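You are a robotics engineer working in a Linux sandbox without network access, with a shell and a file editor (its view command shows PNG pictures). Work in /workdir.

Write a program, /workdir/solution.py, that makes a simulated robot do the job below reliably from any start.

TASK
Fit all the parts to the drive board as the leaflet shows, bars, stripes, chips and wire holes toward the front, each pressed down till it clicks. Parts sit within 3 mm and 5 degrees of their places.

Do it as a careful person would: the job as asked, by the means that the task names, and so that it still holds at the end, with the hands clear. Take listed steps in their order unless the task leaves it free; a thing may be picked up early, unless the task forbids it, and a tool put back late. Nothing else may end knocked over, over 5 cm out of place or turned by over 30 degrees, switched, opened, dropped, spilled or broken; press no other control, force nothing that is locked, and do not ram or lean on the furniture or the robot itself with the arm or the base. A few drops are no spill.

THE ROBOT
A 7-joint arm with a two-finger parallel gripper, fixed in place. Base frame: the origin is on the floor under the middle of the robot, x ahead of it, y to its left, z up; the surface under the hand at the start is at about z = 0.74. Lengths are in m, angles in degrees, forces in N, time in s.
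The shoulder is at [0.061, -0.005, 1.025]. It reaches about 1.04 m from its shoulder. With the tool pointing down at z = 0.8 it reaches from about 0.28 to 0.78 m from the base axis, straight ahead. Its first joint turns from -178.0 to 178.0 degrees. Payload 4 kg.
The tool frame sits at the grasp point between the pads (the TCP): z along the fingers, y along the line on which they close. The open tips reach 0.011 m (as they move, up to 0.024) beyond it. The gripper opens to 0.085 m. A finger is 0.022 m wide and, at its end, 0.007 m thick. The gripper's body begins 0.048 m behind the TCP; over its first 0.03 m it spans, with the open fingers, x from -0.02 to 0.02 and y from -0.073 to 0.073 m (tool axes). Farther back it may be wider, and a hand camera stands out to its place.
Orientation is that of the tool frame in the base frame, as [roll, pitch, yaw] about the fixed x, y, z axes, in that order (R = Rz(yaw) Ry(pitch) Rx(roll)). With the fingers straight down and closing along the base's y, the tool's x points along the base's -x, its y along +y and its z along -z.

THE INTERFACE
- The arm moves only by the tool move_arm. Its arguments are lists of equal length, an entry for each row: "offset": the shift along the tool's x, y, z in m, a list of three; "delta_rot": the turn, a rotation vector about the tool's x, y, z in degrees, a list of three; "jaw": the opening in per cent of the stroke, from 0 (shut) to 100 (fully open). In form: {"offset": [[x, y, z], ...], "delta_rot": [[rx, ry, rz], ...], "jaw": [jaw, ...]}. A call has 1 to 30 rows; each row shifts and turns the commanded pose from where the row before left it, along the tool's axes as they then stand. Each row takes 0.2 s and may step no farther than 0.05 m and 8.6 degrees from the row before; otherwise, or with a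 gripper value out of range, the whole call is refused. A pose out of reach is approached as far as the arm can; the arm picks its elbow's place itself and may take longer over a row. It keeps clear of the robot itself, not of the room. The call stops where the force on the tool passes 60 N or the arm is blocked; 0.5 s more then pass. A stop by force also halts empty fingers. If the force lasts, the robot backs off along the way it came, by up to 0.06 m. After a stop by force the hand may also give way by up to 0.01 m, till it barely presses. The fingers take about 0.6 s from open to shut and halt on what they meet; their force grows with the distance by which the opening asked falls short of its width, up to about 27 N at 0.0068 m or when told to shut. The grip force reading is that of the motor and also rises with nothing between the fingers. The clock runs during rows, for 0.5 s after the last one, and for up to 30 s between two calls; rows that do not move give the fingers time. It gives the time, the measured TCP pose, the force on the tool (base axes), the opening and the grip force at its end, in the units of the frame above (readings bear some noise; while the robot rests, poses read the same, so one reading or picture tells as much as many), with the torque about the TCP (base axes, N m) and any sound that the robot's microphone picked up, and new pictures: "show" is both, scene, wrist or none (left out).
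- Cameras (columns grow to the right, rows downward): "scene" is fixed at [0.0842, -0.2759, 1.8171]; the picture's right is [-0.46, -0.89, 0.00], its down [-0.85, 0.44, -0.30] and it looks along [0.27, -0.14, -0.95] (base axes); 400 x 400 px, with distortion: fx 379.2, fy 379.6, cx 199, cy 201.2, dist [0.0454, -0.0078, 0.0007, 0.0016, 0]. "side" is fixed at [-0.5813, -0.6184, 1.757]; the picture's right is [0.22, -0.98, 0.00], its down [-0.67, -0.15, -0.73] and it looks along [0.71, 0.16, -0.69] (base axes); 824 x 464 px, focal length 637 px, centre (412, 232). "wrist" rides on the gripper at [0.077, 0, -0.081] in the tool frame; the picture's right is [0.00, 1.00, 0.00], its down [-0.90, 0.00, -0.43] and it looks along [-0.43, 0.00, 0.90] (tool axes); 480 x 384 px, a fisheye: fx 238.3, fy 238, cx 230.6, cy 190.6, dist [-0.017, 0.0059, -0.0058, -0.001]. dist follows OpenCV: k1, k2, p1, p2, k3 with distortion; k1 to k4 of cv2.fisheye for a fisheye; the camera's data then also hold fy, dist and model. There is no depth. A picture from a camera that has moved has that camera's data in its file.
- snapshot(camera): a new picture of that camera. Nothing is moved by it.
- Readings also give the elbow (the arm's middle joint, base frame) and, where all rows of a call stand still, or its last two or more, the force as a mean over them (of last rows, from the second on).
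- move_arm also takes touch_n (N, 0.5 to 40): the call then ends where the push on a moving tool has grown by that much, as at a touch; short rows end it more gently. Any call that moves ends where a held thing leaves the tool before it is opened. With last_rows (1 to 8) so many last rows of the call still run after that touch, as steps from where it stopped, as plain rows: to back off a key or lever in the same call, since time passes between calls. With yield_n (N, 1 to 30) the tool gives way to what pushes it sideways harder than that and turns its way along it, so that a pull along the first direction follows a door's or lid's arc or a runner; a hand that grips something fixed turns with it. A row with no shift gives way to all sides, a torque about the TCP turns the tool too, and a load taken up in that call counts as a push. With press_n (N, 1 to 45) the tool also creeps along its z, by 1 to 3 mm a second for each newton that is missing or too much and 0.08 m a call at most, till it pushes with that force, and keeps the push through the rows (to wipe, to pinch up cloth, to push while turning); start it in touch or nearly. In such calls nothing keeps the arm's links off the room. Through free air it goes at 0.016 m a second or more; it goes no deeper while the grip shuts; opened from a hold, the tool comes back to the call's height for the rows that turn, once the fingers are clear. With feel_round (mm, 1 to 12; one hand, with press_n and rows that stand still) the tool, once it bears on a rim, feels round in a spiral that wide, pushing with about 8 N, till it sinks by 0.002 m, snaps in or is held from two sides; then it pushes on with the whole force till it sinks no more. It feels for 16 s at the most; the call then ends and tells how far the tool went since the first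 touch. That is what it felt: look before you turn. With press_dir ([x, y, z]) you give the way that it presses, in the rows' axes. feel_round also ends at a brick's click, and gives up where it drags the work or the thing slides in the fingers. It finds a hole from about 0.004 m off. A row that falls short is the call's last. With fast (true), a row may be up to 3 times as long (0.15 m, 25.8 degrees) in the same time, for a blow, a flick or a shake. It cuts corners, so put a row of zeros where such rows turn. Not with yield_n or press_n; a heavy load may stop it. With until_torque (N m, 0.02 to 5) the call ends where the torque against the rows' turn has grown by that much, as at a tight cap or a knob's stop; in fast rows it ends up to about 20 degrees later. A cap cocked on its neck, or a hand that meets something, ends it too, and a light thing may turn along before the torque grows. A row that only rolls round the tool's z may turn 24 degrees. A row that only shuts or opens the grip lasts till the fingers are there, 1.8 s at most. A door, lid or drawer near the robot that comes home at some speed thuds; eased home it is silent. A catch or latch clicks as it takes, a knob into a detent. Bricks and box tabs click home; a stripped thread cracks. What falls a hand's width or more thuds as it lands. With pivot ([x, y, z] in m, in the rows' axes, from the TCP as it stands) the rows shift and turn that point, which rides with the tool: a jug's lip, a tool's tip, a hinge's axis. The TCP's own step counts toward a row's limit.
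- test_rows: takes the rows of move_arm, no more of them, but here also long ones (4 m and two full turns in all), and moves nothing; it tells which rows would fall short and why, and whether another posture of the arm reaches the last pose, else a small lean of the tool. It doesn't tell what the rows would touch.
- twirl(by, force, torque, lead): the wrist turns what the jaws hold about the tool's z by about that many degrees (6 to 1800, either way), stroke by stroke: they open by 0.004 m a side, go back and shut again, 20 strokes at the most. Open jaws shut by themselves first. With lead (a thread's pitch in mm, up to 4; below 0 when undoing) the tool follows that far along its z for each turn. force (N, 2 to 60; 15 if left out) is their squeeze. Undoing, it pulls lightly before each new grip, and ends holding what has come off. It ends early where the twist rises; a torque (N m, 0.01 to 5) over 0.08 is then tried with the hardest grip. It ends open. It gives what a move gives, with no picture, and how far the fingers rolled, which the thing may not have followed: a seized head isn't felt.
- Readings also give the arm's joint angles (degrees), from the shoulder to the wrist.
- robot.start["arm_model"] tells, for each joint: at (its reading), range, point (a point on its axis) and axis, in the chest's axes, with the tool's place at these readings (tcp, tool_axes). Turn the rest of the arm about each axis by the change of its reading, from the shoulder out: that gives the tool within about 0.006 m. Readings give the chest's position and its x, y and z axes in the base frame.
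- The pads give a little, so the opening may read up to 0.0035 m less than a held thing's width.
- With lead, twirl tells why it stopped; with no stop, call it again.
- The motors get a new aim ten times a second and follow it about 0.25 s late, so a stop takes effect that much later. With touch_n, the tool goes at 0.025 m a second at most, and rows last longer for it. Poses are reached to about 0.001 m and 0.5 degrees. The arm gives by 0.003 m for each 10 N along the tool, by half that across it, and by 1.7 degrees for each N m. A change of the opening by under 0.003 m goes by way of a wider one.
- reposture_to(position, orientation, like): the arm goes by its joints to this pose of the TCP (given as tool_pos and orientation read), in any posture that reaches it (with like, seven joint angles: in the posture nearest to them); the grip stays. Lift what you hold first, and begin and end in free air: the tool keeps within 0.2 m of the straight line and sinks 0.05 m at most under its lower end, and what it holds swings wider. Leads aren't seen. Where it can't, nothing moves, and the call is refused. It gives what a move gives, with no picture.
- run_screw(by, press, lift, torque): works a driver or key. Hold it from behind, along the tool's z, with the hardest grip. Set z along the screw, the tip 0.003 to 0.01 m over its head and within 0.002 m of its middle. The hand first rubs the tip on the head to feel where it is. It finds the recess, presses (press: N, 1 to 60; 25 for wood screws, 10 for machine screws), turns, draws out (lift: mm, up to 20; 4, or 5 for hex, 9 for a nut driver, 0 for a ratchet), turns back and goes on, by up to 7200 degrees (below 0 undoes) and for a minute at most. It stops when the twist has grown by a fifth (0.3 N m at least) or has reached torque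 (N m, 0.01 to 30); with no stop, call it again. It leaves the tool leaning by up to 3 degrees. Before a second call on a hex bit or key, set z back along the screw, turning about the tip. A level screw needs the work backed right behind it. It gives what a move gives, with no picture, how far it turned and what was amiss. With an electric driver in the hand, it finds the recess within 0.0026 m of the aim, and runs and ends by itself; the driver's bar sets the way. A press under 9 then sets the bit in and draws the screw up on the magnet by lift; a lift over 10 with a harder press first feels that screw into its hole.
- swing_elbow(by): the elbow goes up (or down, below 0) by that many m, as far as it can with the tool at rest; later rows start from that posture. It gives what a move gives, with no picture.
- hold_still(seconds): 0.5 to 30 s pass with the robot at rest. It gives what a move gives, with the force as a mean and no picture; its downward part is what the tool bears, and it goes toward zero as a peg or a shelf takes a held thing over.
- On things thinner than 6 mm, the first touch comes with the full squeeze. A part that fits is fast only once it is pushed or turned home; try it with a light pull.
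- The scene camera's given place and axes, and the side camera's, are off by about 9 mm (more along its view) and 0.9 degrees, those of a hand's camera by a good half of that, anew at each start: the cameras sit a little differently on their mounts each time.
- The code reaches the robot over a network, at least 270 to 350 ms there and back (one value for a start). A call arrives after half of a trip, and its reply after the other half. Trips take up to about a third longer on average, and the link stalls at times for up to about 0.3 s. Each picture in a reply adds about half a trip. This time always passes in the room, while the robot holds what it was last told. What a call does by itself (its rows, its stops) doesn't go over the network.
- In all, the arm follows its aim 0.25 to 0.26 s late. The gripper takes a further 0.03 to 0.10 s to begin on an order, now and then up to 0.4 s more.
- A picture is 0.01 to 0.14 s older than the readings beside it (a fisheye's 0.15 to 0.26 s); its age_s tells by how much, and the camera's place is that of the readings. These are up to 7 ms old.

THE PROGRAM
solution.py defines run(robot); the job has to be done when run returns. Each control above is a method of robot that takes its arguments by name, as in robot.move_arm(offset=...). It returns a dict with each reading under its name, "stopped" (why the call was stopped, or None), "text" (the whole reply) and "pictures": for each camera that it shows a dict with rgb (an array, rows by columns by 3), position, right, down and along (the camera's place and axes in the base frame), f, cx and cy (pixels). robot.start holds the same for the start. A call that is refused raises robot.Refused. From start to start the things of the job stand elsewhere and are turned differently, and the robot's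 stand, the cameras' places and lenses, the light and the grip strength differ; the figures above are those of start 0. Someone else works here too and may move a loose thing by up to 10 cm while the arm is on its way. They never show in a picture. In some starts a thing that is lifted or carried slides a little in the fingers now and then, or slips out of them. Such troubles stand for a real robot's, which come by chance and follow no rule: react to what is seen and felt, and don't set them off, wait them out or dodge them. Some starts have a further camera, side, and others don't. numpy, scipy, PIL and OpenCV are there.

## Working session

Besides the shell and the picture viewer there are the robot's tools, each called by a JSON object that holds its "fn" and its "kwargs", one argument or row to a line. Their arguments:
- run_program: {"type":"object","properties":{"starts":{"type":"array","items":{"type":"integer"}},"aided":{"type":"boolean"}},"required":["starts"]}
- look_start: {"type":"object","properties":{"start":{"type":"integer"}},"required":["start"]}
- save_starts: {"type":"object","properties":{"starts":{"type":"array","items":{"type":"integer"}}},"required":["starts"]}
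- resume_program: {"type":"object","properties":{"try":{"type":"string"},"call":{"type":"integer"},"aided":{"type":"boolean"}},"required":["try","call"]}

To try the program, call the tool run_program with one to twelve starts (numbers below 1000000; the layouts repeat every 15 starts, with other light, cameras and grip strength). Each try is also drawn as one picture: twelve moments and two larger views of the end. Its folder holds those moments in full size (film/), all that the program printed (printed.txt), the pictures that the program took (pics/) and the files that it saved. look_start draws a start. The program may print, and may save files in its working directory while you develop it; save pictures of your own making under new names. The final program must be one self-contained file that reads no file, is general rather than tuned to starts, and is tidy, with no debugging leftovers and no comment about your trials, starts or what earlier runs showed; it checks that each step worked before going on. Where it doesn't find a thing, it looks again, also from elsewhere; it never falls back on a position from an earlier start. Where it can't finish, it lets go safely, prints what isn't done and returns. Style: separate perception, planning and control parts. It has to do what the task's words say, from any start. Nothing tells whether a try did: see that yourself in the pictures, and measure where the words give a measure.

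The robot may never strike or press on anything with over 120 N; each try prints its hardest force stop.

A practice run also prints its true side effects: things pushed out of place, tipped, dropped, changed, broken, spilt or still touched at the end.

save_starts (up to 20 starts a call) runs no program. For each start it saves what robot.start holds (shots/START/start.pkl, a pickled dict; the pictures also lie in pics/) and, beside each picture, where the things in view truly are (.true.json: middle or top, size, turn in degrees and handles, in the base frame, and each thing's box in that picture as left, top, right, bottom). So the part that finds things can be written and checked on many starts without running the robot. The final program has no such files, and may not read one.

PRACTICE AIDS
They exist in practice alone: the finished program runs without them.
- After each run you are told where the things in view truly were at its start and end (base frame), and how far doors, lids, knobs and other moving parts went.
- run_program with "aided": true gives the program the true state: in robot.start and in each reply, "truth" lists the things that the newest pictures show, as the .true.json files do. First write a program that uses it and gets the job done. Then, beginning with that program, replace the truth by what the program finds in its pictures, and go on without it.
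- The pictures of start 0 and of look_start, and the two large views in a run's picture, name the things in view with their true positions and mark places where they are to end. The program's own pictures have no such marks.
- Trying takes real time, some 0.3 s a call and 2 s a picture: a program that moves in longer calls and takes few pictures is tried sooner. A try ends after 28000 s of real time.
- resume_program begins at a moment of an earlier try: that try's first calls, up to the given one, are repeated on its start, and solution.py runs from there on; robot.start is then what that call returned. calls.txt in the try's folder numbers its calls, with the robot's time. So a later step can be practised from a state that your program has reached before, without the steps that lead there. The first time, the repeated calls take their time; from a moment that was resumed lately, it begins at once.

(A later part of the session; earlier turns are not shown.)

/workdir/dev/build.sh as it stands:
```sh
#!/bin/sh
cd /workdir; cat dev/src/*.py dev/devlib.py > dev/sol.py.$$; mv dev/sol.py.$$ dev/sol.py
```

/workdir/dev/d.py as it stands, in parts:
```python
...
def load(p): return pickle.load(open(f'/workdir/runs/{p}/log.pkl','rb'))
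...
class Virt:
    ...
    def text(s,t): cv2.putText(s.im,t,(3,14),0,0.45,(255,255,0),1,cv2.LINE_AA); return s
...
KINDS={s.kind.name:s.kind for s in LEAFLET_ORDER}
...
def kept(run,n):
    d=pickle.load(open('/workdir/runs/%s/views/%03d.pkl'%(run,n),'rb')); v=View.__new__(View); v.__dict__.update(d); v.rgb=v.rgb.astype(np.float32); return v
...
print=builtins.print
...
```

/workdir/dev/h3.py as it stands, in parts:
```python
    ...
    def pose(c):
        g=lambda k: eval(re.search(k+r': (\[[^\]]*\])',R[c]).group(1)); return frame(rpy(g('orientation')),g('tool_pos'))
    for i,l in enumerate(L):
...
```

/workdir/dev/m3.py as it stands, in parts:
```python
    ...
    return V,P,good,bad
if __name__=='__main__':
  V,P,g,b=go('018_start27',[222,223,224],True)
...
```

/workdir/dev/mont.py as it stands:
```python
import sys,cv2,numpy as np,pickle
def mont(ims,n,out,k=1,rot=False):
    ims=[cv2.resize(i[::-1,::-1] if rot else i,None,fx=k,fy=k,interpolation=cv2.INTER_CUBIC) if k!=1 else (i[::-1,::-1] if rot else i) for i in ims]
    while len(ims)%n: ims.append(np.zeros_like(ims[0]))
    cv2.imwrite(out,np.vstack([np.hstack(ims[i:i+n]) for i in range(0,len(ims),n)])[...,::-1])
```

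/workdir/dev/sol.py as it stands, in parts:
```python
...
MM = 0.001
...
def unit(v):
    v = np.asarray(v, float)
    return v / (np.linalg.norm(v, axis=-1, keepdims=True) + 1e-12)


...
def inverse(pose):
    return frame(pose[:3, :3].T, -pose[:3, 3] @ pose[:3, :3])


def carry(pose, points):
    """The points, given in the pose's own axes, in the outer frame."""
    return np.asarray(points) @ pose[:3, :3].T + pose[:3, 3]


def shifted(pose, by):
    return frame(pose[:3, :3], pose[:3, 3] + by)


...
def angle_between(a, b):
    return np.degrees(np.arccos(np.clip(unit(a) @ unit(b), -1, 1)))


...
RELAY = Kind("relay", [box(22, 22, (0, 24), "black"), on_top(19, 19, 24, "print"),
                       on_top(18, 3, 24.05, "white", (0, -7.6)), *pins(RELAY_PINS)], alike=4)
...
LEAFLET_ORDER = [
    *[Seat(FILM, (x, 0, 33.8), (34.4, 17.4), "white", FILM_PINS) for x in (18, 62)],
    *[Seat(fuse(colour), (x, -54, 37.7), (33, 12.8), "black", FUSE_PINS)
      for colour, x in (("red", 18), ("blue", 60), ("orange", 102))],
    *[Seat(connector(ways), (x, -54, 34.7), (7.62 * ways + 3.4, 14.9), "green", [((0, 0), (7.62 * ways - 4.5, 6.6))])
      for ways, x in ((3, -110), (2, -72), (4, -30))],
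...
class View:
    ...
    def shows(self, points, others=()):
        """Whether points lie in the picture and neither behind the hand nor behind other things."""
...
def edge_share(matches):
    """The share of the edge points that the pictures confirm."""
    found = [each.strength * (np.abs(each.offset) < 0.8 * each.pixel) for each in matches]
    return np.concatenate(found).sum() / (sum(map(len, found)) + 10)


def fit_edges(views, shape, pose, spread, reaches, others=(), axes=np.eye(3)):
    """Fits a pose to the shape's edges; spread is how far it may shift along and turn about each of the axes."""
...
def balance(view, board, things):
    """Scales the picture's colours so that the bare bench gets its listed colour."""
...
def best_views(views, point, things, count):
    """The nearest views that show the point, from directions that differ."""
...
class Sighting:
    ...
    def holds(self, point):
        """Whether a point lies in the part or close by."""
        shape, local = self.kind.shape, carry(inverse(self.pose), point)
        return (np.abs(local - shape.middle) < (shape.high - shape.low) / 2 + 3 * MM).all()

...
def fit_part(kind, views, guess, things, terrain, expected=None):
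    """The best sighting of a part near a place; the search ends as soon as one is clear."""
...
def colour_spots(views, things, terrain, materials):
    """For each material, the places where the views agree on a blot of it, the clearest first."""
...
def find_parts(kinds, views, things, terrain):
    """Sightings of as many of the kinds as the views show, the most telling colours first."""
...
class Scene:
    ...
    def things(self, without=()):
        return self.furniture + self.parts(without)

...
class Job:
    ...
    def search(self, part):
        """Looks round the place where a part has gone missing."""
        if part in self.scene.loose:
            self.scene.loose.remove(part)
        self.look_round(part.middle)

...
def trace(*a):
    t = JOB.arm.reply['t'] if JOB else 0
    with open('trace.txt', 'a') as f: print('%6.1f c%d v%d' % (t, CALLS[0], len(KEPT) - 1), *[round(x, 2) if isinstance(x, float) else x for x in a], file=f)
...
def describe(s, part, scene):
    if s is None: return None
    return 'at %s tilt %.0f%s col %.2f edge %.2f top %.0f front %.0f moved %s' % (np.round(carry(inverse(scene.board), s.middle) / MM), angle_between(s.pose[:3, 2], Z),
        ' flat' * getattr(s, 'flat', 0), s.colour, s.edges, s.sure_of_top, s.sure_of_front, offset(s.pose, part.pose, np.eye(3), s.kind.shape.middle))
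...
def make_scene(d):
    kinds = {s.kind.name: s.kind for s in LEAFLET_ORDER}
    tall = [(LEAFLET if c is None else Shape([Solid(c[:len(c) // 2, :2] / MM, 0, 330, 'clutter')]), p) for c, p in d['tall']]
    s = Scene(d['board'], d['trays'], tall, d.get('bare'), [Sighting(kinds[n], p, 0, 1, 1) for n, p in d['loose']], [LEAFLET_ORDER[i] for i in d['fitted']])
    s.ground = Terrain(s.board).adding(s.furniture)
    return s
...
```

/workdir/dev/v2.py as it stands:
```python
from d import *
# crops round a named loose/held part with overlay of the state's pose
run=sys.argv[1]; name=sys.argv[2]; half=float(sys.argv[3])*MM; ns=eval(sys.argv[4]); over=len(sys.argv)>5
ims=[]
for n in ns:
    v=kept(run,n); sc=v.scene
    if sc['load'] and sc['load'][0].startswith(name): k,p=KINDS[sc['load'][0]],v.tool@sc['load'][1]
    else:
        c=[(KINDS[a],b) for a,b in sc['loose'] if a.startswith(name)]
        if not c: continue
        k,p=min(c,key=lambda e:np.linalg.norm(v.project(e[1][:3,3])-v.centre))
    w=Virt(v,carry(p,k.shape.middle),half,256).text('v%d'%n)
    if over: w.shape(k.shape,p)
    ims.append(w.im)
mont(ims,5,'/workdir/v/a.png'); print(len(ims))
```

```bash
cd /workdir; grep -E "^1124 " runs/023_start224/replies.txt | cut -c1-700; grep -E "^1077 " runs/023_start224/replies.txt | cut -c250-700; export OMP_NUM_THREADS=1; cd dev; python3 v2.py 023_start224 transformer 55 "[165,166,173,174,181]" o 2>&1 | tail -2; cd ..; awk '/===== 8 /{p=1} /===== 9 /{p=0} p' runs/023_start215/trace.txt | cut -c1-180 | head -20
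```

```text
1124 move_arm {'offset': 2, 'delta_rot': 2, 'jaw': 2, 'touch_n': 4} t: 2048.2 | tool_pos: [0.6563, 0.2419, 0.8152] | orientation: [-179.9, 0.6, 0.4] | force: [-0.1, 0.8, -2.6] | wrist_torque: [-0.01, -0.01, 0.02] | grip_width: 0.044 | gripper_force: 30.0 | joint angles: [26.5, 58.1, 11.7, 55.4, -11.0, 68.0, -15.6] | stopped in row 2: the force on the tool changed by as much as was asked; the commanded pose now lies on the row's line, as far along as the tool got
ce: 29.5 | joint angles: [-35.3, 40.3, 15.0, 100.6, -14.7, 41.2, -2.0] | stopped in row 3: the force on the tool changed by as much as was asked; the commanded pose now lies on the row's line, as far along as the tool got
5
 995.0 c535 v83 ===== 8 relay cpu 113 rss 243
1003.7 c539 v84 see relay 1 at [-207. -145.   15.] tilt 0 flat col 0.63 edge 0.63 top 2406 front 523 moved [ 0.4  0.2 -0.7][ 0.  -0.  -2.9]
1014.0 c543 v85 see relay 2 at [-207. -144.   15.] tilt 0 flat col 0.67 edge 0.61 top 4792 front 999 moved [-0.  -0.4  0. ][-0.   0.   1.4]
1014.0 c543 v85 plan relay y w22 lean -0>-0 gaps 6.0 6.0 cost 0.6 FINAL
1020.6 c548 v86 see relay 3 at [-207. -144.   15.] tilt 0 flat col 0.64 edge 0.64 top 6597 front 1296 moved [-0.  -0.1  0. ][ 0.  -0.   0.1]
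1027.4 c552 v86 grasp False [-0.6  1.2 -0.6][ 0.   0.2 -0.2] [ 0.4 -0.2  0. ]
1029.1 c553 v86 closed 22.3 22.0 [ 0.  -0.2  0.1] 40.9
1032.0 c555 v86 lifted 22.2 [ 0.1 -0.1 -0.4] []
1038.4 c560 v87 held 0.45 [0.2 0.3 0.1][-0.  -0.5 -0. ]
1038.4 c560 v87 board seen [-1.1 -1.4 -1. ][-0.1  0.  -0. ]
1052.8 c568 v87 put True [ 0.5 -1.4  7.2] [-0.1  0.   0.2]
1080.3 c584 v90 parts 11 of 11 sought []
1080.3 c584 v90 >> Setback: something is in the way of the relay.
1095.1 c589 v91 see relay 1 at [ 359. -265.   15.] tilt 0 flat col 0.50 edge 0.60 top 2511 front 486 moved [ 2.2  0.3 -7.3][ 0.  -0.1  0.9]
1102.4 c593 v92 see relay 2 at [ 359. -266.   16.] tilt 0 flat col 0.55 edge 0.55 top 5028 front 762 moved [-0.   0.3  0.3][0.  0.  0.6]
1102.4 c593 v92 plan relay y w22 lean -0>0 gaps 6.0 6.0 cost 0.6 FINAL
1111.2 c598 v93 see relay 3 at [ 359. -266.   16.] tilt 0 flat col 0.57 edge 0.61 top 6780 front 1191 moved [ 0.1  0.  -0. ][ 0.  -0.  -0.3]
1119.9 c602 v93 grasp False [-0.1 -0.2  0.2][ 0.1 -0.  -0.2] [-0.5  1.3 -0.5]
1121.7 c603 v93 closed 22.4 22.0 [-0.1 -0.1 -0.2] 40.6
1124.6 c605 v93 lifted 22.4 [ 0.1  0.1 -0.3] []
```

View /workdir/v/a.png

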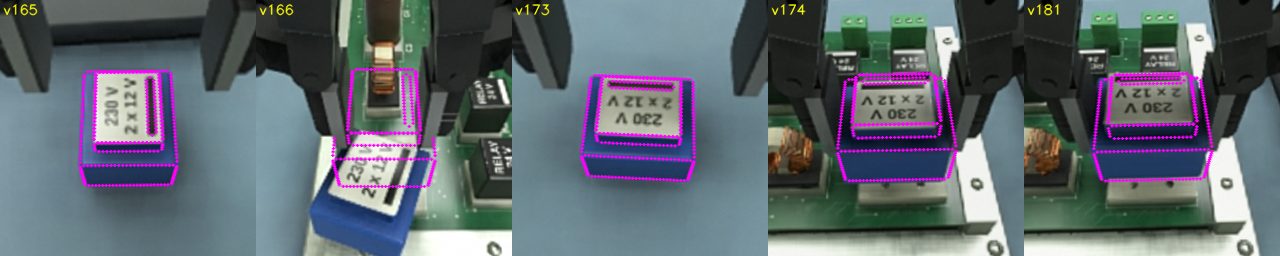

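```bash
cd /workdir/dev; sed -n 60,100p d.py; cat > h9.py <<'EOF'
from d import *
from multiprocessing import Pool
import re
def cases():
    out=[]
    for f in sorted(glob.glob('/workdir/runs/02[23]_*/trace.txt')):
        run=f.split('/')[3]; L=open(f).read().splitlines()
        for i,l in enumerate(L):
            if ' held ' in l:
                n=int(re.search(r' v(\d+) ',l).group(1))
                nxt=[x for x in L[i+1:i+4] if re.search(r' (down|put|>>) ',x)]
                prs=[x for x in L[i+1:i+7] if ' pressed ' in x]
                out.append((run,n,l[l.index('held'):][:26],(nxt[0].split(None,3)[3][:34] if nxt else ''),(re.search(r'\[[^\]]*\]',prs[0]).group(0) if prs else '')))
    return out
def one(c):
    run,n=c[:2]; v=kept(run,n); ld=v.scene['load']
    if not ld: return None
    kind=KINDS[ld[0]]; sc=make_scene(v.scene); things=sc.things(); expected=v.tool@ld[1]
    shape,closing=kind.shape,v.tool[:3,1]; middle=carry(expected,shape.middle)
    across=unit(np.cross(closing,middle-v.eye)); axes=np.stack([across,closing,np.cross(across,closing)],1)
    down=unit(-Z+closing*closing[2])
    def fitted(by):
        pose,found=fit_edges([v],shape,shifted(expected,by*MM),(1.5*MM,MM,0.2*MM,0.003,0.006,0.003),(4,2.5,1.5),things,axes)
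        return edge_share(found),(pose[:3,3]-expected[:3,3])/MM
    A=[fitted(s*across) for s in range(-9,10,3)]
    G=[fitted(s*down) for s in range(0,13,2)]
    return c,kind.name,A,G,down,across,v.tool
if __name__=='__main__':
    R=[r for r in Pool(2).map(one,cases(),8) if r]
    pickle.dump(R,open('/workdir/v/h9.pkl','wb')); print(len(R))
EOF
export OMP_NUM_THREADS=1; time python3 h9.py 2>&1 | tail -3 | cut -c1-200
python3 - <<'EOF' 2>&1 | cut -c1-250 | tail -50
import pickle,numpy as np
np.set_printoptions(precision=2,suppress=True,linewidth=250)
R=pickle.load(open('/workdir/v/h9.pkl','rb'))
for c,name,A,G,down,across,tool in R:
    a=max(s-abs(k)/50 for (s,_),k in zip(A,range(-9,10,3))); g=np.array([s for s,_ in G]); k=g.argmax()
    if k>=2 and g[k]>a+0.02 or 'in the way' in c[3]: print(c[0][9:],c[1],name[:8],c[2][5:],'|',c[3],c[4],'| a %.2f'%a,g)
EOF
```

```text
    F=pickle.load(open('/workdir/v/found.pkl','rb')); B,V=survey(i); sc=Scene(B); sc.map_furniture(V)
    sc.loose=[Sighting(KINDS[f[0]],f[1],0,f[2],f[3]) for f in F[i][0]]
    return sc,Kinematics(pickle.load(open(f'/workdir/shots/{i}/start.pkl','rb'))),V
def kept(run,n):
    d=pickle.load(open('/workdir/runs/%s/views/%03d.pkl'%(run,n),'rb')); v=View.__new__(View); v.__dict__.update(d); v.rgb=v.rgb.astype(np.float32); return v
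sys.tracebacklimit=-6 if False else 8
import builtins, sol
print=builtins.print
sol.print=builtins.print
sol.trace=lambda *a: builtins.print(*[round(x,2) if isinstance(x,float) else x for x in a])
488
102 106 relay 0.36 [-3.6  1.1 -0. ] | down True [-0.5 -1.   9.7][-0.  -0 [-1.9  0.9  3. ] | a 0.30 [0.29 0.48 0.49 0.17 0.16 0.22 0.27]
115 23 film cap 0.77 [-1.3 -0.1  0.1] | down True [-0.   0.   8.3][-0.   0 [-1.6  0.1  0. ] | a 0.71 [0.56 0.76 0.77 0.77 0.72 0.61 0.3 ]
115 82 red card 0.53 [-0.2  0.4  0. ] | down True [ 0.4 -0.2  8.1][-0.1  0 [0.6 0.3 1.8] | a 0.53 [0.53 0.55 0.53 0.6  0.59 0.59 0.56]
30 31 film cap 0.78 [-1.4 -0.5  0.2] | down True [ 0.6 -0.7  6.5][-0.   0 [-0.5  0.4 -1.4] | a 0.72 [0.49 0.79 0.8  0.7  0.58 0.42 0.24]
30 86 relay 0.62 [ 1.7  0.2 -0.1] | down True [ 0.5 -0.7  6.1][-0. -0. [ 0.3 -1.1  0.4] | a 0.62 [0.62 0.51 0.52 0.64 0.64 0.53 0.37]
30 101 red card 0.29 [-0.3 -0.8  0. ] | down True [-0.1 -0.2  7.5][-0.  -0 [ 0.  -2.1  0.6] | a 0.29 [0.29 0.33 0.3  0.34 0.36 0.39 0.42]
30 107 purple c 0.45 [ 7.2  0.6 -0. ] | down True [ 0.4 -0.7  6.2][ 0.2 -0 [ 0.3 -1.4  0.3] | a 0.33 [0.31 0.33 0.34 0.39 0.4  0.41 0.42]
30 113 ring ind 0.58 [ 0.9 -0.8 -0. ] | down True [-0.2 -1.1  4.9][-0.1 -0 [-0.4 -1.1 -0.3] | a 0.58 [0.58 0.57 0.65 0.44 0.42 0.27 0.29]
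31 66 4-way co 0.47 [0.4 1.8 0. ][-0 | down True [ 0.3 -0.4  6.9][-0.  -0 [-0.4 -0.5  1.3] | a 0.47 [0.47 0.45 0.49 0.44 0.37 0.36 0.3 ]
31 93 purple c 0.43 [-8.4  0.8 -0. ] | down True [-0.3  0.8  5.8][-0.   0 [-0.9  1.3  0.7] | a 0.25 [0.12 0.16 0.16 0.11 0.16 0.24 0.29]
31 99 ring ind 0.50 [-1.8  0.9 -0.1] | down True [-0.3  0.   6.3][ 0.1 -0 [-0.5 -0.3  0.7] | a 0.44 [0.43 0.48 0.24 0.37 0.53 0.45 0.43]
33 68 3-way co 0.43 [-0.2  1.  -0.1] | down True [-0.3 -0.3  8.2][-0.1  0 [-1.1  1.7  0.8] | a 0.43 [0.43 0.4  0.53 0.32 0.24 0.38 0.36]
33 124 red card 0.43 [-0.2 -0.2 -0. ] | down True [ 0.3 -0.2  7.4][0.1 0.2 [-1.4 -0.3  1.2] | a 0.43 [0.43 0.38 0.42 0.49 0.43 0.36 0.36]
33 130 purple c 0.24 [-0.7 -0.3  0. ] | down True [-0.9  0.5  6.1][-0.2  0 [-1.2  1.   0.4] | a 0.24 [0.24 0.27 0.25 0.29 0.29 0.28 0.3 ]
36 106 red card 0.45 [-0.5 -0.7  0. ] | down True [0.4 0.5 8.2][-0.  -0.1  [-0.2 -1.6  0.5] | a 0.45 [0.45 0.46 0.48 0.45 0.46 0.46 0.48]
38 97 relay 0.50 [ 0.6  0.6 -0.1] | down True [-0.6 -0.3  5.8][-0.1 -0 [-1.  -0.3  0.2] | a 0.50 [0.5  0.49 0.54 0.47 0.28 0.23 0.22]
39 29 film cap 0.51 [ 3.7 -0.1 -0.1] | down True [ 0.5 -0.7  7.9][ 0.1 -0 [ 0.7 -0.6  5.5] | a 0.45 [0.35 0.37 0.36 0.39 0.6  0.59 0.57]
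39 134 ring ind 0.41 [-0.   0.2  0.1] | down True [ 0.1 -0.2  5.4][-0.  -0 [ 0.1 -0.2  0. ] | a 0.41 [0.41 0.43 0.55 0.5  0.27 0.24 0.28]
39 139 power mo 0.69 [ 1.4 -0.3 -0. ] | down True [0.3 0.  7.4][ 0.1  0.2  [ 0.4 -4.1  0. ] | a 0.63 [0.61 0.64 0.65 0.64 0.62 0.46 0.41]
41 122 purple c 0.45 [ 0.8 -0.8  0. ] | down True [ 0.8 -0.6  7.5][0.  0.1 [ 0.6 -5.1  0.2] | a 0.39 [0.24 0.47 0.47 0.11 0.19 0.24 0.29]
41 123 purple c 0.40 [ 7.  -0.5  0. ] | down True [-1.2  0.2  5.8][-0.3  0 [-0.3  0.6 -0.1] | a 0.28 [0.26 0.3  0.39 0.53 0.55 0.57 0.56]
43 22 film cap 0.73 [0.3 0.6 0.1][-0 | put True [ 0.7 -0.2 -0.3] [0.4 0.7  | a 0.73 [0.73 0.78 0.79 0.21 0.2  0.17 0.18]
43 95 red card 0.61 [-0.2  0.6 -0. ] | down True [-0.1 -1.6  6.7][-0.2 -0 [ 0.5 -1.8  1.4] | a 0.61 [0.61 0.6  0.62 0.66 0.61 0.66 0.59]
214 129 relay 0.58 [-0.  -0.6  0.2] | put True [ 0.2  0.3 -0.1] [0.2 0.1  | a 0.58 [0.58 0.63 0.65 0.19 0.2  0.19 0.17]
214 144 purple c 0.32 [-1.1 -0.1  0. ] | down True [-0.  -0.4  7. ][-0.2 -0 [-1.7  1.5 -0.3] | a 0.26 [0.25 0.32 0.39 0.4  0.44 0.41 0.45]
215 87 relay 0.45 [0.2 0.3 0.1][-0 | put True [ 0.5 -1.4  7.2] [-0.1  0  | a 0.45 [0.45 0.51 0.56 0.33 0.29 0.22 0.12]
215 131 ring ind 0.57 [ 0.1 -0.2  0.1] | down True [-0.1  0.   8.4][0.1 0.3 [1.6 1.  1.1] | a 0.57 [0.57 0.61 0.63 0.63 0.42 0.41 0.29]
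217 112 purple c 0.63 [ 4.2  0.2 -0. ] | down True [ 0.1 -0.6  5.2][ 0.1  0 [ 0.9  3.9 -2. ] | a 0.57 [0.57 0.61 0.62 0.62 0.62 0.6  0.46]
224 43 film cap 0.67 [-1.   1.5  0.1] | down True [0.1 0.4 6.5][-0.1 -0.1  [-1.2 -0.2  0. ] | a 0.67 [0.67 0.69 0.7  0.7  0.67 0.62 0.56]
224 105 relay 0.66 [1.4 0.3 0.1][-0 | down True [0.2 0.9 6.5][0.1 0.3 0. [-0.6  0.7 -0.8] | a 0.60 [0.57 0.7  0.7  0.45 0.35 0.32 0.27]
224 110 relay 0.64 [ 3.   0.1 -0.1] | down True [ 0.4 -0.6  5. ][-0.3  0 [ 0.1  0.2 -0.9] | a 0.58 [0.51 0.57 0.6  0.42 0.56 0.6  0.49]
224 137 ring ind 0.64 [ 2.5 -0.4  0.1] | put True [-2.  -1.5  1.5] [ 0.3 -0  | a 0.58 [0.51 0.52 0.54 0.6  0.46 0.45 0.44]
224 146 power mo 0.55 [0.6 0.2 0.2][-0 | down True [-0.2 -0.4  7.8][0.1 0.3 [0.6 1.  1.1] | a 0.55 [0.55 0.62 0.69 0.5  0.33 0.28 0.26]
224 161 round ca 0.57 [1.4 1.1 0.4][ 1 | down True [ 1.3 -1.1  8.1][-0.   0 [ 1.1 -1.   2.8] | a 0.51 [0.29 0.76 0.8  0.37 0.27 0.2  0.2 ]
224 166 transfor 0.28 [ 0.6  0.2 -0. ] | >> Setback: the transformer has tu  | a 0.28 [0.28 0.33 0.29 0.28 0.32 0.34 0.3 ]
224 174 transfor 0.47 [ 0.3  0.1 -0.6] | put True [-0.5  1.2  6.7] [ 0.4 -0  | a 0.47 [0.47 0.65 0.71 0.59 0.46 0.44 0.28]
227 94 relay 0.54 [-0.   1.1  0.2] | put True [-0.2  0.8 -0.5] [ 0.  -0  | a 0.54 [0.54 0.58 0.61 0.62 0.55 0.38 0.36]
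227 125 power mo 0.58 [1.1 0.7 0.3][0. | down True [ 0.2 -0.2  9.9][ 0.  -0 [-1.7 -1.7  2.6] | a 0.58 [0.58 0.68 0.72 0.62 0.45 0.35 0.34]
227 137 heat sin 0.52 [3.2 0.9 0.3][ 0 | down True [ 0.8 -0.8  7.1][0.3 0.1 [-1.1  0.3  1. ] | a 0.46 [0.31 0.51 0.53 0.5  0.23 0.17 0.15]
229 40 film cap 0.57 [0.3 0.1 0.1][0. | put True [ 0.5 -0.2 -0.6] [0.1 0.5  | a 0.57 [0.57 0.66 0.67 0.23 0.25 0.15 0.14]
229 147 red card 0.42 [0.9 1.  0. ][-0 | down True [-1.  -1.3  6.1][-0.1 -0 [-0.6 -2.4  0.6] | a 0.36 [0.34 0.37 0.41 0.47 0.54 0.39 0.39]
230 30 film cap 0.68 [-1.3  1.9  0.1] | down True [ 1.2 -0.3  8.8][-0.  -0 [-1.3  0.7  0.8] | a 0.68 [0.68 0.7  0.72 0.71 0.7  0.65 0.58]
230 118 ring ind 0.59 [0.6 0.9 0. ][-0 | down True [-0.5 -1.1  7.2][-0.1  0 [ 1.9  1.8 -0. ] | a 0.59 [0.59 0.6  0.67 0.71 0.44 0.31 0.39]
232 83 relay 0.47 [-0.1 -0.3 -0. ] | down True [0.2 1.  8.6][-0.  -0.2  [0.1 0.9 0.8] | a 0.47 [0.47 0.44 0.51 0.29 0.3  0.22 0.14]
232 102 red card 0.58 [ 6.1 -0.6 -0. ] | down True [ 0.6 -0.4  4.5][ 0.2  0 [ 2.1 -6.7 -2.6] | a 0.46 [0.22 0.38 0.42 0.36 0.5  0.44 0.48]
239 30 film cap 0.65 [-0.5  1.8  0.1] | down True [-0.5 -0.6  6.1][-0.  -0 [-1.4 -0.3 -0.1] | a 0.65 [0.65 0.7  0.71 0.68 0.67 0.61 0.44]
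239 45 blue fus 0.65 [-0.6 -0.3 -0.1] | put True [ 0. -0. -0.] [0.3 0.8 1.  | a 0.65 [0.65 0.54 0.61 0.64 0.7  0.67 0.58]
239 92 relay 0.61 [1.3 0.  0.1][-0 | down True [ 0.3 -0.4  5.9][-0.2  0 [-0.1  0.9 -0.8] | a 0.55 [0.54 0.67 0.72 0.59 0.39 0.32 0.29]
239 97 relay 0.52 [-0.2 -0.1  0. ] | down True [-0.1 -0.2  9.5][0.3 0.2 [0.3 3.7 2.6] | a 0.52 [0.52 0.52 0.56 0.45 0.52 0.57 0.57]
239 159 transfor 0.52 [-0.1  1.   0.6] | down True [ 0.9 -0.1  9.2][ 0.3 -0 [1.3 0.6 4.7] | a 0.52 [0.52 0.63 0.69 0.46 0.47 0.33 0.39]
real	2m13.327s
user	4m3.033s
sys	0m18.078s
```

```bash
cd /workdir; for s in 212 214 224 229; do echo "== $s"; grep -B7 -A2 "is not where it was" runs/023_start$s/trace.txt | grep -vE "closed|lifted|parts|held" | cut -c8-150 | head -24; done
```

```text
== 212
c729 v109 left [0.6 0.  0.7] True
c730 v110 confirm at [104. -19.  57.] tilt 0 flat col 0.13 edge 0.62 top 2626 front 38 moved [2.7 2.4 7. ][-0.  -0.   1.4]
c736 v111 confirm at [108. -19.  50.] tilt 0 flat col 0.46 edge 0.63 top 7390 front 1415 moved [ 0.7 -0.  -0.3][-0.   0.   1.3]
c736 v111 ===== 13 ring inductor cpu 165 rss 259
c741 v112 see ring inductor 1 at [-419.  -37.   19.] tilt 0 flat col 0.40 edge 0.61 top 10121 front inf moved [ 1.  -0.3 -0. ][-0.   0.  -1.9]
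c746 v113 see ring inductor 1 None
c758 v116 >> Setback: the ring inductor is not where it was.
c762 v117 see ring inductor 1 at [-425.   17.   19.] tilt 0 flat col 0.57 edge 0.63 top 11132 front inf moved [-0.4 -0.2  0. ][-0.   0.   0.3]
c766 v118 see ring inductor 2 at [-426.   17.   19.] tilt 0 flat col 0.55 edge 0.57 top 22565 front inf moved [0.  0.5 0.2][ 0.  -0.  -1.6]
== 214
c709 v111 press [ 468.5 -385.4  804.5] [-0.1  2.1  7.5] True
c712 v111 left [ 0.9 -0.2 -0.7] True
c713 v112 confirm at [-67.  -4.  46.] tilt 3 col 0.59 edge 0.68 top 1233 front 489 moved [-0.1 -0.8  3.6][-2.6  0.4 -1.5]
c713 v112 ===== 10 relay cpu 172 rss 267
c718 v113 see relay 1 at [-38. -66.   8.] tilt 90 col 0.00 edge 0.00 top 0 front 0 moved [0. 0. 0.][0. 0. 0.]
c722 v114 see relay 2 None
c734 v117 >> Setback: the relay is not where it was.
c738 v118 see relay 1 at [-194.  -37.    7.] tilt 61 col 0.66 edge 0.17 top 0 front 25 moved [ 9.6 -0.2 -0.8][ 65.3 -88.7  89.4]
c742 v119 see relay 2 None
c754 v122 >> Setback: the relay is not where it was.
c758 v123 see relay 1 at [-277. -141.   11.] tilt 90 flat col 0.83 edge 0.63 top 641 front 267 moved [ 0.7 -1.5 -0. ][ 0.  -0.   1.4]
c762 v124 see relay 2 at [-277. -141.   11.] tilt 90 flat col 0.63 edge 0.45 top 988 front 336 moved [0.  0.2 0.1][-0.   0.  -0.6]
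== 224
c431 v70 pressed 3: it sank and bears again, or is h [ 0.2 -0.3  0.6] [-0.9 -2.   7.3] True ['the tool went since the first touch: [0.0003, -0.
c431 v70 press [574.1  38.4 806. ] [-0.9 -2.   7.3] True
c434 v70 left [-1.1 -0.1  0.6] True
c435 v71 confirm at [102. -56.  43.] tilt 3 col 0.46 edge 0.80 top 1261 front inf moved [-1.6  0.1 -0.1][ 0.8  2.5 -0.8]
c435 v71 ===== 5 3-way connector cpu 93 rss 251
c440 v72 see 3-way connector 1 None
c453 v75 >> Setback: the 3-way connector is not where it was.
c457 v76 see 3-way connector 1 at [  29. -191.    8.] tilt 90 flat col 0.89 edge 0.67 top 2671 front 208 moved [ 0.3 -0.3  0.1][-0.   0.  -1.1]
c461 v77 see 3-way connector 2 at [  29. -191.    8.] tilt 90 flat col 0.86 edge 0.69 top 4429 front 421 moved [ 0.  -0.1  0. ][ 0.  -0.   0.2]

c1073 v166 >> Setback: the transformer has turned in the fingers.
c1077 v166 put True [ 1.   0.4 17.8] [-0.1  0.3 -1.1]
c1085 v167 see transformer 1 None
c1097 v170 >> Setback: the transformer is not where it was.
c1101 v171 see transformer 1 at [ 500. -205.   19.] tilt 0 flat col 0.57 edge 0.81 top 5336 front 712 moved [-0.1  0.3 -0.3][-0.   0.   0.3]
c1105 v172 see transformer 2 at [ 500. -205.   20.] tilt 0 flat col 0.51 edge 0.82 top 16477 front 1509 moved [-0.  -0.2  0.2][ 0.  -0.  -0.2]
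== 229
c0 v-1 spot [ 419.1 -434.4] -135.5 0.81
c21 v4 board [ 422.6 -436.3  740. ] -134.9 [-3.4 -0.2 -3.2] [-0.3 -0.3 -0.5] 0.83
c113 v27 ===== 0 film capacitor cpu 114 rss 262
c117 v28 see film capacitor 1 None
c129 v31 >> Setback: the film capacitor is not where it was.
c133 v32 see film capacitor 1 at [ 293. -115.    8.] tilt 90 flat col 0.91 edge 0.70 top 209 front inf moved [-0.  -0.2  0.1][-0.   0.   0.5]
c138 v33 see film capacitor 2 at [ 293. -114.    7.] tilt 90 flat col 0.84 edge 0.72 top 554 front inf moved [ 0.1 -0.1 -0.1][ 0.  -0.  -0.1]

c719 v115 press [ 468.1 -386.1  803.2] [-0.4  2.3  8.7] True
c722 v115 left [ 0.   0.5 -0.5] True
c723 v116 confirm at [-66.  -3.  49.] tilt 0 flat col 0.53 edge 0.68 top 2226 front 300 moved [-0.8 -2.3  7. ][-0.   0.   1.2]
c728 v117 confirm at [-68.  -4.  43.] tilt 4 col 0.49 edge 0.66 top 1806 front 1114 moved [-0.3 -0.1  0.8][-1.7  4.1 -0.2]
c728 v117 ===== 10 relay cpu 190 rss 267
c732 v118 see relay 1 None
c744 v121 >> Setback: the relay is not where it was.
c788 v132 see relay 1 at [-264. -152.   11.] tilt 90 flat col 0.55 edge 0.46 top 702 front 51 moved [-0.   4.  -4.6][ 15.3 123.  128.7]
```

```bash
cd /workdir; for s in 214 229; do echo "== $s"; grep -E "parts" runs/023_start$s/trace.txt | head -3 | cut -c1-120;  awk '/===== 8 /{p=1} /===== 11 /{p=0} p' runs/023_start$s/trace.txt | grep -E "=====|see relay 1|plan|put|>>|parts" | cut -c8-150; done; cd dev; python3 - <<'EOF' 2>&1 | tail -12
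from d import *
for s in (214,229):
    S=pickle.load(open('/workdir/runs/023_start%d/state00.pkl'%s,'rb'))
    for n,p in S['loose']:
        if n=='relay': print(s,carry(p,RELAY.shape.middle),(carry(inverse(S['board'])@p,RELAY.shape.middle)/MM).round(),round(angle_between(p[:3,2],Z)))
EOF
```

```text
== 214
  92.7 c61 v14 parts 18 of 19 sought ['film capacitor', 'film capacitor', 'red fuse', 'blue fuse']
 193.3 c113 v27 parts 19 of 19 sought ['relay']
1353.3 c734 v117 parts 9 of 9 sought ['relay']
c563 v91 ===== 8 relay cpu 139 rss 251
c568 v92 see relay 1 at [-415.   32.   15.] tilt 0 flat col 0.62 edge 0.57 top 2997 front 430 moved [-0.6 -1.1 -0.1][-0.  -0.  -2.9]
c573 v93 plan relay x w22 lean -0>-0 gaps 6.0 6.0 cost 0.7 FINAL
c598 v96 ===== 9 relay cpu 149 rss 257
c603 v97 see relay 1 at [247. 168.  11.] tilt 90 flat col 0.70 edge 0.69 top 613 front 78 moved [-0.3  0.9  0. ][-0.   0.   0.9]
c621 v101 plan relay x w22 lean -45>-45 gaps 6.0 6.0 cost 11.0 
c642 v103 put True [-0.5  0.2 -0.1] [-0.2 -0.6  0.9]
c650 v104 see relay 1 at [-416. -266.   11.] tilt 90 flat col 0.80 edge 0.68 top 645 front 340 moved [1.6 0.2 0.1][-0.1  0.1  0.1]
c655 v105 plan relay x w22 lean -45>45 gaps 6.0 6.0 cost 5.3 
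c676 v107 put True [-0.2  0.3  0.6] [0.5 0.  0.2]
c684 v108 see relay 1 at [-412. -264.   16.] tilt 0 flat col 0.36 edge 0.66 top 2553 front 369 moved [ 0.4 -0.5 -0.6][-0.1 -0.2  0.1]
c688 v109 plan relay y w22 lean -0>0 gaps 6.0 6.0 cost 0.6 FINAL
c713 v112 ===== 10 relay cpu 172 rss 267
c718 v113 see relay 1 at [-38. -66.   8.] tilt 90 col 0.00 edge 0.00 top 0 front 0 moved [0. 0. 0.][0. 0. 0.]
c734 v117 parts 9 of 9 sought ['relay']
c734 v117 >> Setback: the relay is not where it was.
c738 v118 see relay 1 at [-194.  -37.    7.] tilt 61 col 0.66 edge 0.17 top 0 front 25 moved [ 9.6 -0.2 -0.8][ 65.3 -88.7  89.4]
c754 v122 parts 9 of 9 sought ['relay']
c754 v122 >> Setback: the relay is not where it was.
c758 v123 see relay 1 at [-277. -141.   11.] tilt 90 flat col 0.83 edge 0.63 top 641 front 267 moved [ 0.7 -1.5 -0. ][ 0.  -0.   1.4]
c775 v127 plan relay x w22 lean -30>60 gaps 6.0 6.0 cost 5.5 
c796 v129 put True [ 0.2  0.3 -0.1] [0.2 0.1 0.2]
c804 v130 see relay 1 at [-412. -264.   16.] tilt 0 flat col 0.34 edge 0.63 top 2558 front 368 moved [ 0.3 -0.3  0. ][0.3 0.2 0.3]
c808 v131 plan relay y w22 lean -0>0 gaps 6.0 6.0 cost 0.6 FINAL
== 229
  99.5 c61 v14 parts 18 of 19 sought ['film capacitor', 'film capacitor', 'red fuse', 'blue fuse']
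 206.1 c113 v27 parts 19 of 19 sought ['heat sink']
 249.8 c129 v31 parts 19 of 19 sought ['film capacitor']
c575 v95 ===== 8 relay cpu 154 rss 262
c580 v96 see relay 1 at [-415.   32.   15.] tilt 0 flat col 0.48 edge 0.63 top 3027 front 464 moved [ 0.8  0.5 -0.1][-0.  0. -1.]
c585 v97 plan relay x w22 lean 0>-0 gaps 6.0 6.0 cost 0.7 FINAL
c610 v100 ===== 9 relay cpu 161 rss 262
c615 v101 see relay 1 at [247. 168.  11.] tilt 90 flat col 0.63 edge 0.63 top 1090 front 51 moved [-0.3  0.8 -0.1][-0.   0.   0.3]
c632 v105 plan relay x w22 lean -45>-45 gaps 6.0 6.0 cost 10.8 
c654 v107 put True [-0.2 -0.2 -0.4] [ 0.3 -0.8  0.5]
c662 v108 see relay 1 at [-346. -199.   11.] tilt 90 flat col 0.73 edge 0.63 top 657 front 200 moved [-0.2  0.1  0.3][0.  0.3 1.2]
c666 v109 plan relay x w22 lean 45>-45 gaps 6.0 6.0 cost 5.3 
c686 v111 put True [-0.4  0.2  1.1] [-0.1  0.   1.9]
c694 v112 see relay 1 at [-345. -196.   15.] tilt 0 flat col 0.37 edge 0.72 top 2252 front 341 moved [ 0.7  0.7 -1.2][-0.2  0.1  0.7]
c698 v113 plan relay y w22 lean -3>0 gaps 6.0 6.0 cost 0.6 FINAL
c728 v117 ===== 10 relay cpu 190 rss 267
c732 v118 see relay 1 None
c744 v121 parts 8 of 9 sought ['relay']
c744 v121 >> Setback: the relay is not where it was.
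c784 v131 parts 9 of 9 sought ['relay']
c788 v132 see relay 1 at [-264. -152.   11.] tilt 90 flat col 0.55 edge 0.46 top 702 front 51 moved [-0.   4.  -4.6][ 15.3 123.  128.7]
c801 v135 plan relay x w22 lean -30>60 gaps 6.0 6.0 cost 5.7 
c821 v137 put True [-0.4  1.1 -0.6] [ 0.5 -0.1  1.2]
c830 v138 see relay 1 at [-345. -197.   15.] tilt 0 flat col 0.30 edge 0.67 top 2554 front 368 moved [0.6 0.3 0.6][-0.1 -0.2  0.3]
c834 v139 plan relay y w22 lean -0>0 gaps 6.0 6.0 cost 0.6 FINAL
214 [ 0.74  -0.165  0.756] [-416.   31.   16.] 0
214 [ 0.369 -0.732  0.751] [247. 169.  11.] 90
214 [ 0.404 -0.363  0.748] [-38. -66.   8.] 90
229 [ 0.737 -0.166  0.756] [-414.   32.   16.] 0
229 [ 0.279 -0.419  0.756] [  90. -114.   16.] 12
229 [ 0.367 -0.731  0.751] [248. 169.  11.] 90
```

```bash
cd /workdir/dev; cat > v9.py <<'EOF'
from d import *
# crops round a world point through all views of a run that show it from near
run=sys.argv[1]; P=np.array(eval(sys.argv[2])); half=float(sys.argv[3])*MM; lo,hi=map(int,sys.argv[4:6]); far=float(sys.argv[6]); ims=[]
for n in range(lo,hi):
    v=kept(run,n)
    if np.linalg.norm(v.eye-P)<far and v.shows(P[None]+0.01*Z).all(): ims.append(Virt(v,P,half,180).text('v%d'%n).im)
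print(len(ims)); mont(ims[:28],7,'/workdir/v/a.png')
EOF
OMP_NUM_THREADS=1 python3 v9.py 023_start214 "(0.523,-0.117,0.755)" 60 0 125 0.33 2>&1 | tail -1
```

```text
18
```

View /workdir/v/a.png

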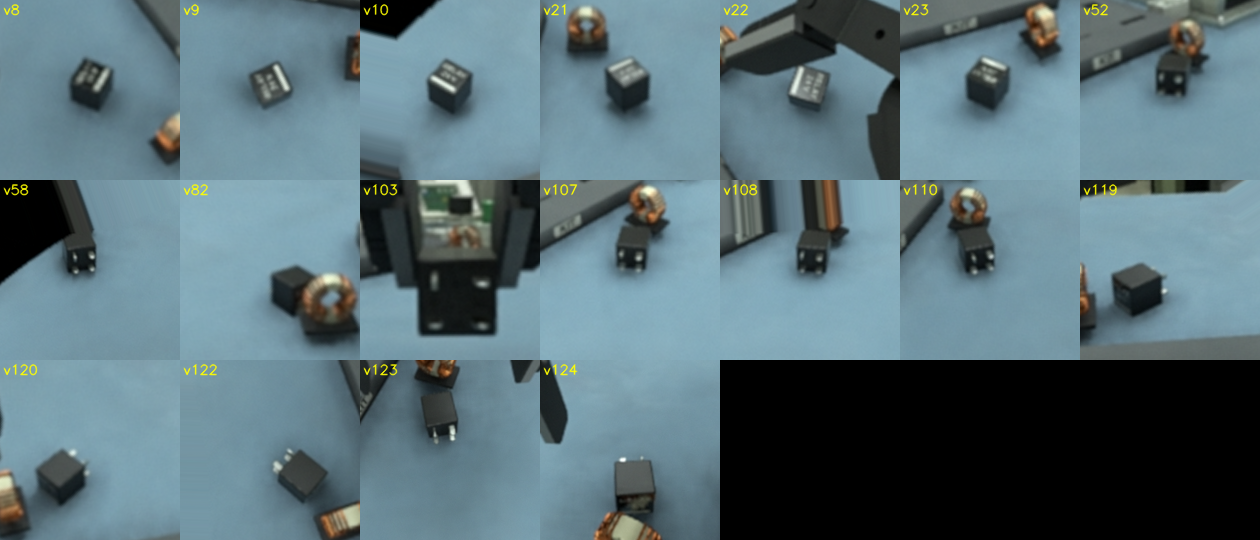

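```bash
cd /workdir/dev; awk '/===== 0 /{p=1} /===== 3 /{p=0} p' ../runs/023_start214/trace.txt | grep -E "=====|plan|put|see [a-z ]* 1 " | cut -c8-130 | head -20; cat > s9.py <<'EOF'
from d import *
run=sys.argv[1]; n=int(sys.argv[2])
V=[kept(run,i) for i in range(n)]; S=pickle.load(open('/workdir/runs/%s/state00.pkl'%run,'rb')); sc=make_scene(S)
for v in V: v.pose=v.given@S['mount']; balance(v,sc.board,sc.furniture)
others=[p for p in sc.loose if p.kind is not RELAY]
things=sc.furniture; terrain=sc.ground
spots=colour_spots(V,things,terrain,['black'])['black']
print(len(spots))
for s in spots[:20]: print((carry(inverse(sc.board),s)/MM).round(),[p.kind.name for p in sc.loose if p.holds(s)])
EOF
OMP_NUM_THREADS=1 python3 s9.py 023_start214 15 2>&1 | tail -22;  OMP_NUM_THREADS=1 python3 s9.py 023_start229 15 2>&1 | tail -22
```

```text
c113 v27 ===== 0 film capacitor cpu 99 rss 251
c117 v28 see film capacitor 1 at [ 367. -108.    7.] tilt 90 flat col 0.89 edge 0.75 top 407 front inf moved [-0.2  1.2 -0.
c121 v29 plan film capacitor x w32 lean -0>0 gaps 6.0 6.0 cost 6.7 
c142 v31 put True [ 0.3 -0.4  0.6] [ 0.2 -0.1  0.3]
c150 v32 see film capacitor 1 at [-413. -266.    7.] tilt 90 flat col 0.83 edge 0.77 top 315 front inf moved [-0.1 -0.5 -0.
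c154 v33 plan film capacitor x w32 lean 52>-38 gaps 6.0 6.0 cost 3.0 FINAL
c180 v36 ===== 1 film capacitor cpu 105 rss 251
c185 v37 see film capacitor 1 at [-103.  123.    7.] tilt 90 flat col 0.89 edge 0.65 top 300 front inf moved [-0.7 -0.2  0.
c190 v38 plan film capacitor x w32 lean 0>-0 gaps 6.0 6.0 cost 8.6 
c210 v40 put True [ 0.3 -0.2  0.1] [ 0.3 -0.2  0.5]
c218 v41 see film capacitor 1 at [-413. -267.    7.] tilt 90 flat col 0.85 edge 0.80 top 396 front inf moved [-0.1 -0.4 -0.
c222 v42 plan film capacitor x w32 lean -45>45 gaps 6.0 2.5 cost 4.8 FINAL
c247 v45 ===== 2 red fuse cpu 107 rss 251
c252 v46 see red fuse 1 at [105. 135.   4.] tilt 90 flat col 0.90 edge 0.79 top 1821 front inf moved [-0.6  0.8  0.1][-0.  
c256 v47 plan red fuse x w28 lean -8>-7 gaps 6.0 6.0 cost 8.8 
c276 v49 put True [ 0.2  0.8 -0.3] [-0.8  0.4  0. ]
c284 v50 see red fuse 1 at [-408. -260.    4.] tilt 90 flat col 0.84 edge 0.78 top 2454 front inf moved [ 0.1 -0.6  0.3][ 0
c288 v51 plan red fuse x w28 lean 60>-30 gaps 6.0 6.0 cost 4.1 FINAL
10
[245. 170.  14.] ['relay']
[-415.   30.   14.] ['relay']
[-295. -155.   14.] []
[-265.  135.    6.] ['round capacitor']
[-165.  -40.    6.] ['power module']
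[-580.  110.   24.] []
[-195.  -30.   14.] []
[-200.   60.    6.] []
[430. 345.  24.] []
[330. 145.   6.] ['round capacitor']
11
[245. 170.  14.] ['relay']
[-405.   30.   24.] ['relay']
[-295. -155.   14.] []
[-255.  135.   14.] ['round capacitor']
[-580.  105.   24.] []
[  85. -120.   24.] ['relay', 'heat sink']
[-195.  -30.   14.] ['power module']
[-170.  -50.    6.] ['power module']
[-200.   35.    6.] []
[435. 340.  24.] []
[-200.   60.    6.] []
```

```bash
cd /workdir/dev; cat >> s9.py <<'EOF'
known=things+[(p.kind.shape,p.pose) for p in others if p.kind.name!='heat sink']
ims=[]
for s in spots[:3]:
    near=best_views(V,s,known,4); t=time.time()
    f=fit_part(RELAY,near,s,known,terrain)
    print([V.index(v) for v in near],describe(f,f,sc)[:80],round(f.score),'%.1fs'%(time.time()-t))
    ims+=[Virt(v,s,0.03,200).shape(RELAY.shape,f.pose).im for v in near]+[np.zeros((200,200,3),np.uint8)]*(4-len(near))
mont(ims,4,'/workdir/v/a.png')
EOF
OMP_NUM_THREADS=1 python3 s9.py 023_start229 15 2>&1 | tail -3; OMP_NUM_THREADS=1 python3 s9.py 023_start214 28 2>&1 | tail -3;  OMP_NUM_THREADS=1 python3 s9.py 023_start214 15 2>&1 | tail -3
```

```text
[13, 0, 14, 2] at [248. 168.  11.] tilt 90 flat col 0.30 edge 0.59 top 459 front 19 moved [0. 0 1643 2.0s
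[10, 9, 11] at [-414.   32.   16.] tilt 0 flat col 0.26 edge 0.60 top 1366 front 476 moved [ 1844 1.5s
[9, 10, 8, 2] at [-296. -154.   16.] tilt 0 flat col 0.13 edge 0.55 top 2232 front 723 moved [ 1990 1.0s
[22, 10, 21, 20] at [-415.   32.   17.] tilt 2 col 0.35 edge 0.68 top 3348 front 918 moved [0. 0. 3863 2.3s
[16, 17, 13, 2] at [247. 169.  11.] tilt 90 flat col 0.42 edge 0.71 top 1008 front 48 moved [0.  3418 1.0s
[22, 9, 10, 23] at [-296. -155.   17.] tilt 6 col 0.12 edge 0.54 top 3654 front 730 moved [0. 0. 2196 2.0s
[13, 0, 2] at [247. 169.  11.] tilt 90 flat col 0.40 edge 0.67 top 577 front 5 moved [0. 0. 1963 1.0s
[10, 9, 11] at [-416.   31.   16.] tilt 0 flat col 0.39 edge 0.65 top 1441 front 441 moved [ 2372 0.8s
[9, 10, 8, 4] at [-297. -155.   16.] tilt 0 flat col 0.15 edge 0.62 top 2815 front 759 moved [ 2365 1.0s
```

View /workdir/v/a.png

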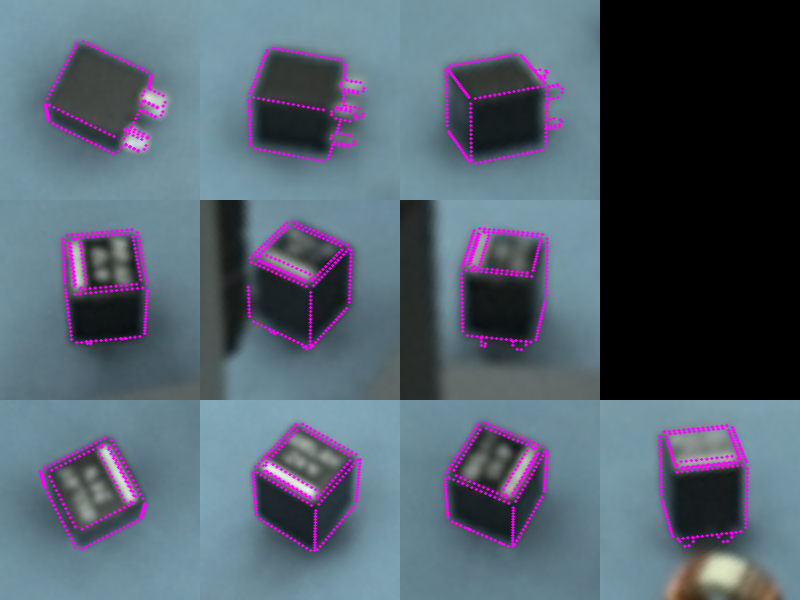

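```bash
cd /workdir/dev; cat > s10.py <<'EOF'
from d import *
import re
F=pickle.load(open('/workdir/v/found.pkl','rb'))
def compare(i,loose):
    ref=[(f[0],carry(f[1],KINDS[f[0]].shape.middle)) for f in F[i][0]]; out=[]; loose=list(loose)
    for n,m in ref:
        c=[k for k,(a,p) in enumerate(loose) if a==n and np.linalg.norm(carry(p,KINDS[n].shape.middle)-m)<0.012]
        if c: loose.pop(c[0])
        else: out.append('miss '+n)
    return out+['false '+a for a,p in loose]
if __name__=='__main__':
  for f in sorted(glob.glob('/workdir/runs/02[23]_*/state00.pkl')):
    run=f.split('/')[3]; i=int(run.split('start')[1])%15; S=pickle.load(open(f,'rb'))
    P=[l for l in open('/workdir/runs/%s/trace.txt'%run) if ' parts ' in l and int(l.split()[1][1:])<=S['calls']]
    print(run,i,[(l.split()[2],l.split()[4]) for l in P],compare(i,S['loose']))
EOF
OMP_NUM_THREADS=1 python3 s10.py 2>&1 | tail -22 | cut -c1-200
```

```text
022_start102 12 [('v14', '17'), ('v27', '19')] []
022_start115 10 [('v14', '19')] []
022_start30 0 [('v14', '19')] []
022_start31 1 [('v14', '19')] []
022_start33 3 [('v14', '19')] []
022_start36 6 [('v14', '19')] []
022_start38 8 [('v14', '19')] []
022_start39 9 [('v14', '19')] []
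022_start41 11 [('v14', '19')] []
022_start43 13 [('v14', '19')] []
023_start212 2 [('v14', '19')] []
023_start214 4 [('v14', '18'), ('v27', '19')] ['miss relay', 'false relay']
023_start215 5 [('v14', '19')] []
023_start217 7 [('v14', '19')] []
023_start224 14 [('v14', '18'), ('v27', '18')] ['miss red card']
023_start227 2 [('v14', '19')] []
023_start229 4 [('v14', '18'), ('v27', '19')] ['miss relay', 'false relay']
023_start230 5 [('v14', '19')] []
023_start232 7 [('v14', '19')] []
023_start239 14 [('v14', '19')] []
```

```bash
cd /workdir/dev; cat > s11.py <<'EOF'
from s10 import *
from multiprocessing import Pool
def one(run):
    i=int(run.split('start')[1])%15
    S=pickle.load(open('/workdir/runs/%s/state00.pkl'%run,'rb')); sc=make_scene(S)
    V=[kept(run,k) for k in range(15)]
    for v in V: v.pose=v.given@S['mount']; balance(v,sc.board,sc.furniture)
    log=[]; orig=sol.__dict__.setdefault('_fp',sol.fit_part)
    ref=[(f[0],carry(f[1],KINDS[f[0]].shape.middle)) for f in F[i][0]]
    def spy(kind,near,place,*a):
        s=orig(kind,near,place,*a)
        if s:
            d=[(np.linalg.norm(m-s.middle),n) for n,m in ref]; true=any(x<0.008 and n==kind.name for x,n in d)
            log.append((run[9:],kind.name,true,s.colour,s.edges,s.score,1/(8+sum(np.linalg.norm(v.eye-place)**-2 for v in near)),len(near),min(d),(carry(inverse(sc.board),s.middle)/MM).round()))
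        return s
    sol.fit_part=spy
    found=sol.find_parts([s.kind for s in LEAFLET_ORDER],V,sc.furniture,sc.ground)
    return run,compare(i,[(p.kind.name,p.pose) for p in found]),log
if __name__=='__main__':
    runs=[f.split('/')[3] for f in sorted(glob.glob('/workdir/runs/%s/state00.pkl'%(sys.argv[2] if len(sys.argv)>2 else '02[23]_*')))]
    R=Pool(2).map(one,runs,1); pickle.dump(R,open('/workdir/v/%s.pkl'%sys.argv[1],'wb'))
    print(len(R),[r[:2] for r in R if r[1]])
EOF
OMP_NUM_THREADS=1 timeout 570 python3 s11.py s11 2>&1 | tail -5 | cut -c1-600
```

```text
(no output)
```

```bash
cd /workdir/dev; pkill -f s11.py; OMP_NUM_THREADS=1 python3 s11.py s11 2>&1 | tail -5 | cut -c1-600
```

```text
Still running in the background as job /tmp/bash_jobs.1000/a9cb9ea504c3 (pid 11488).
```

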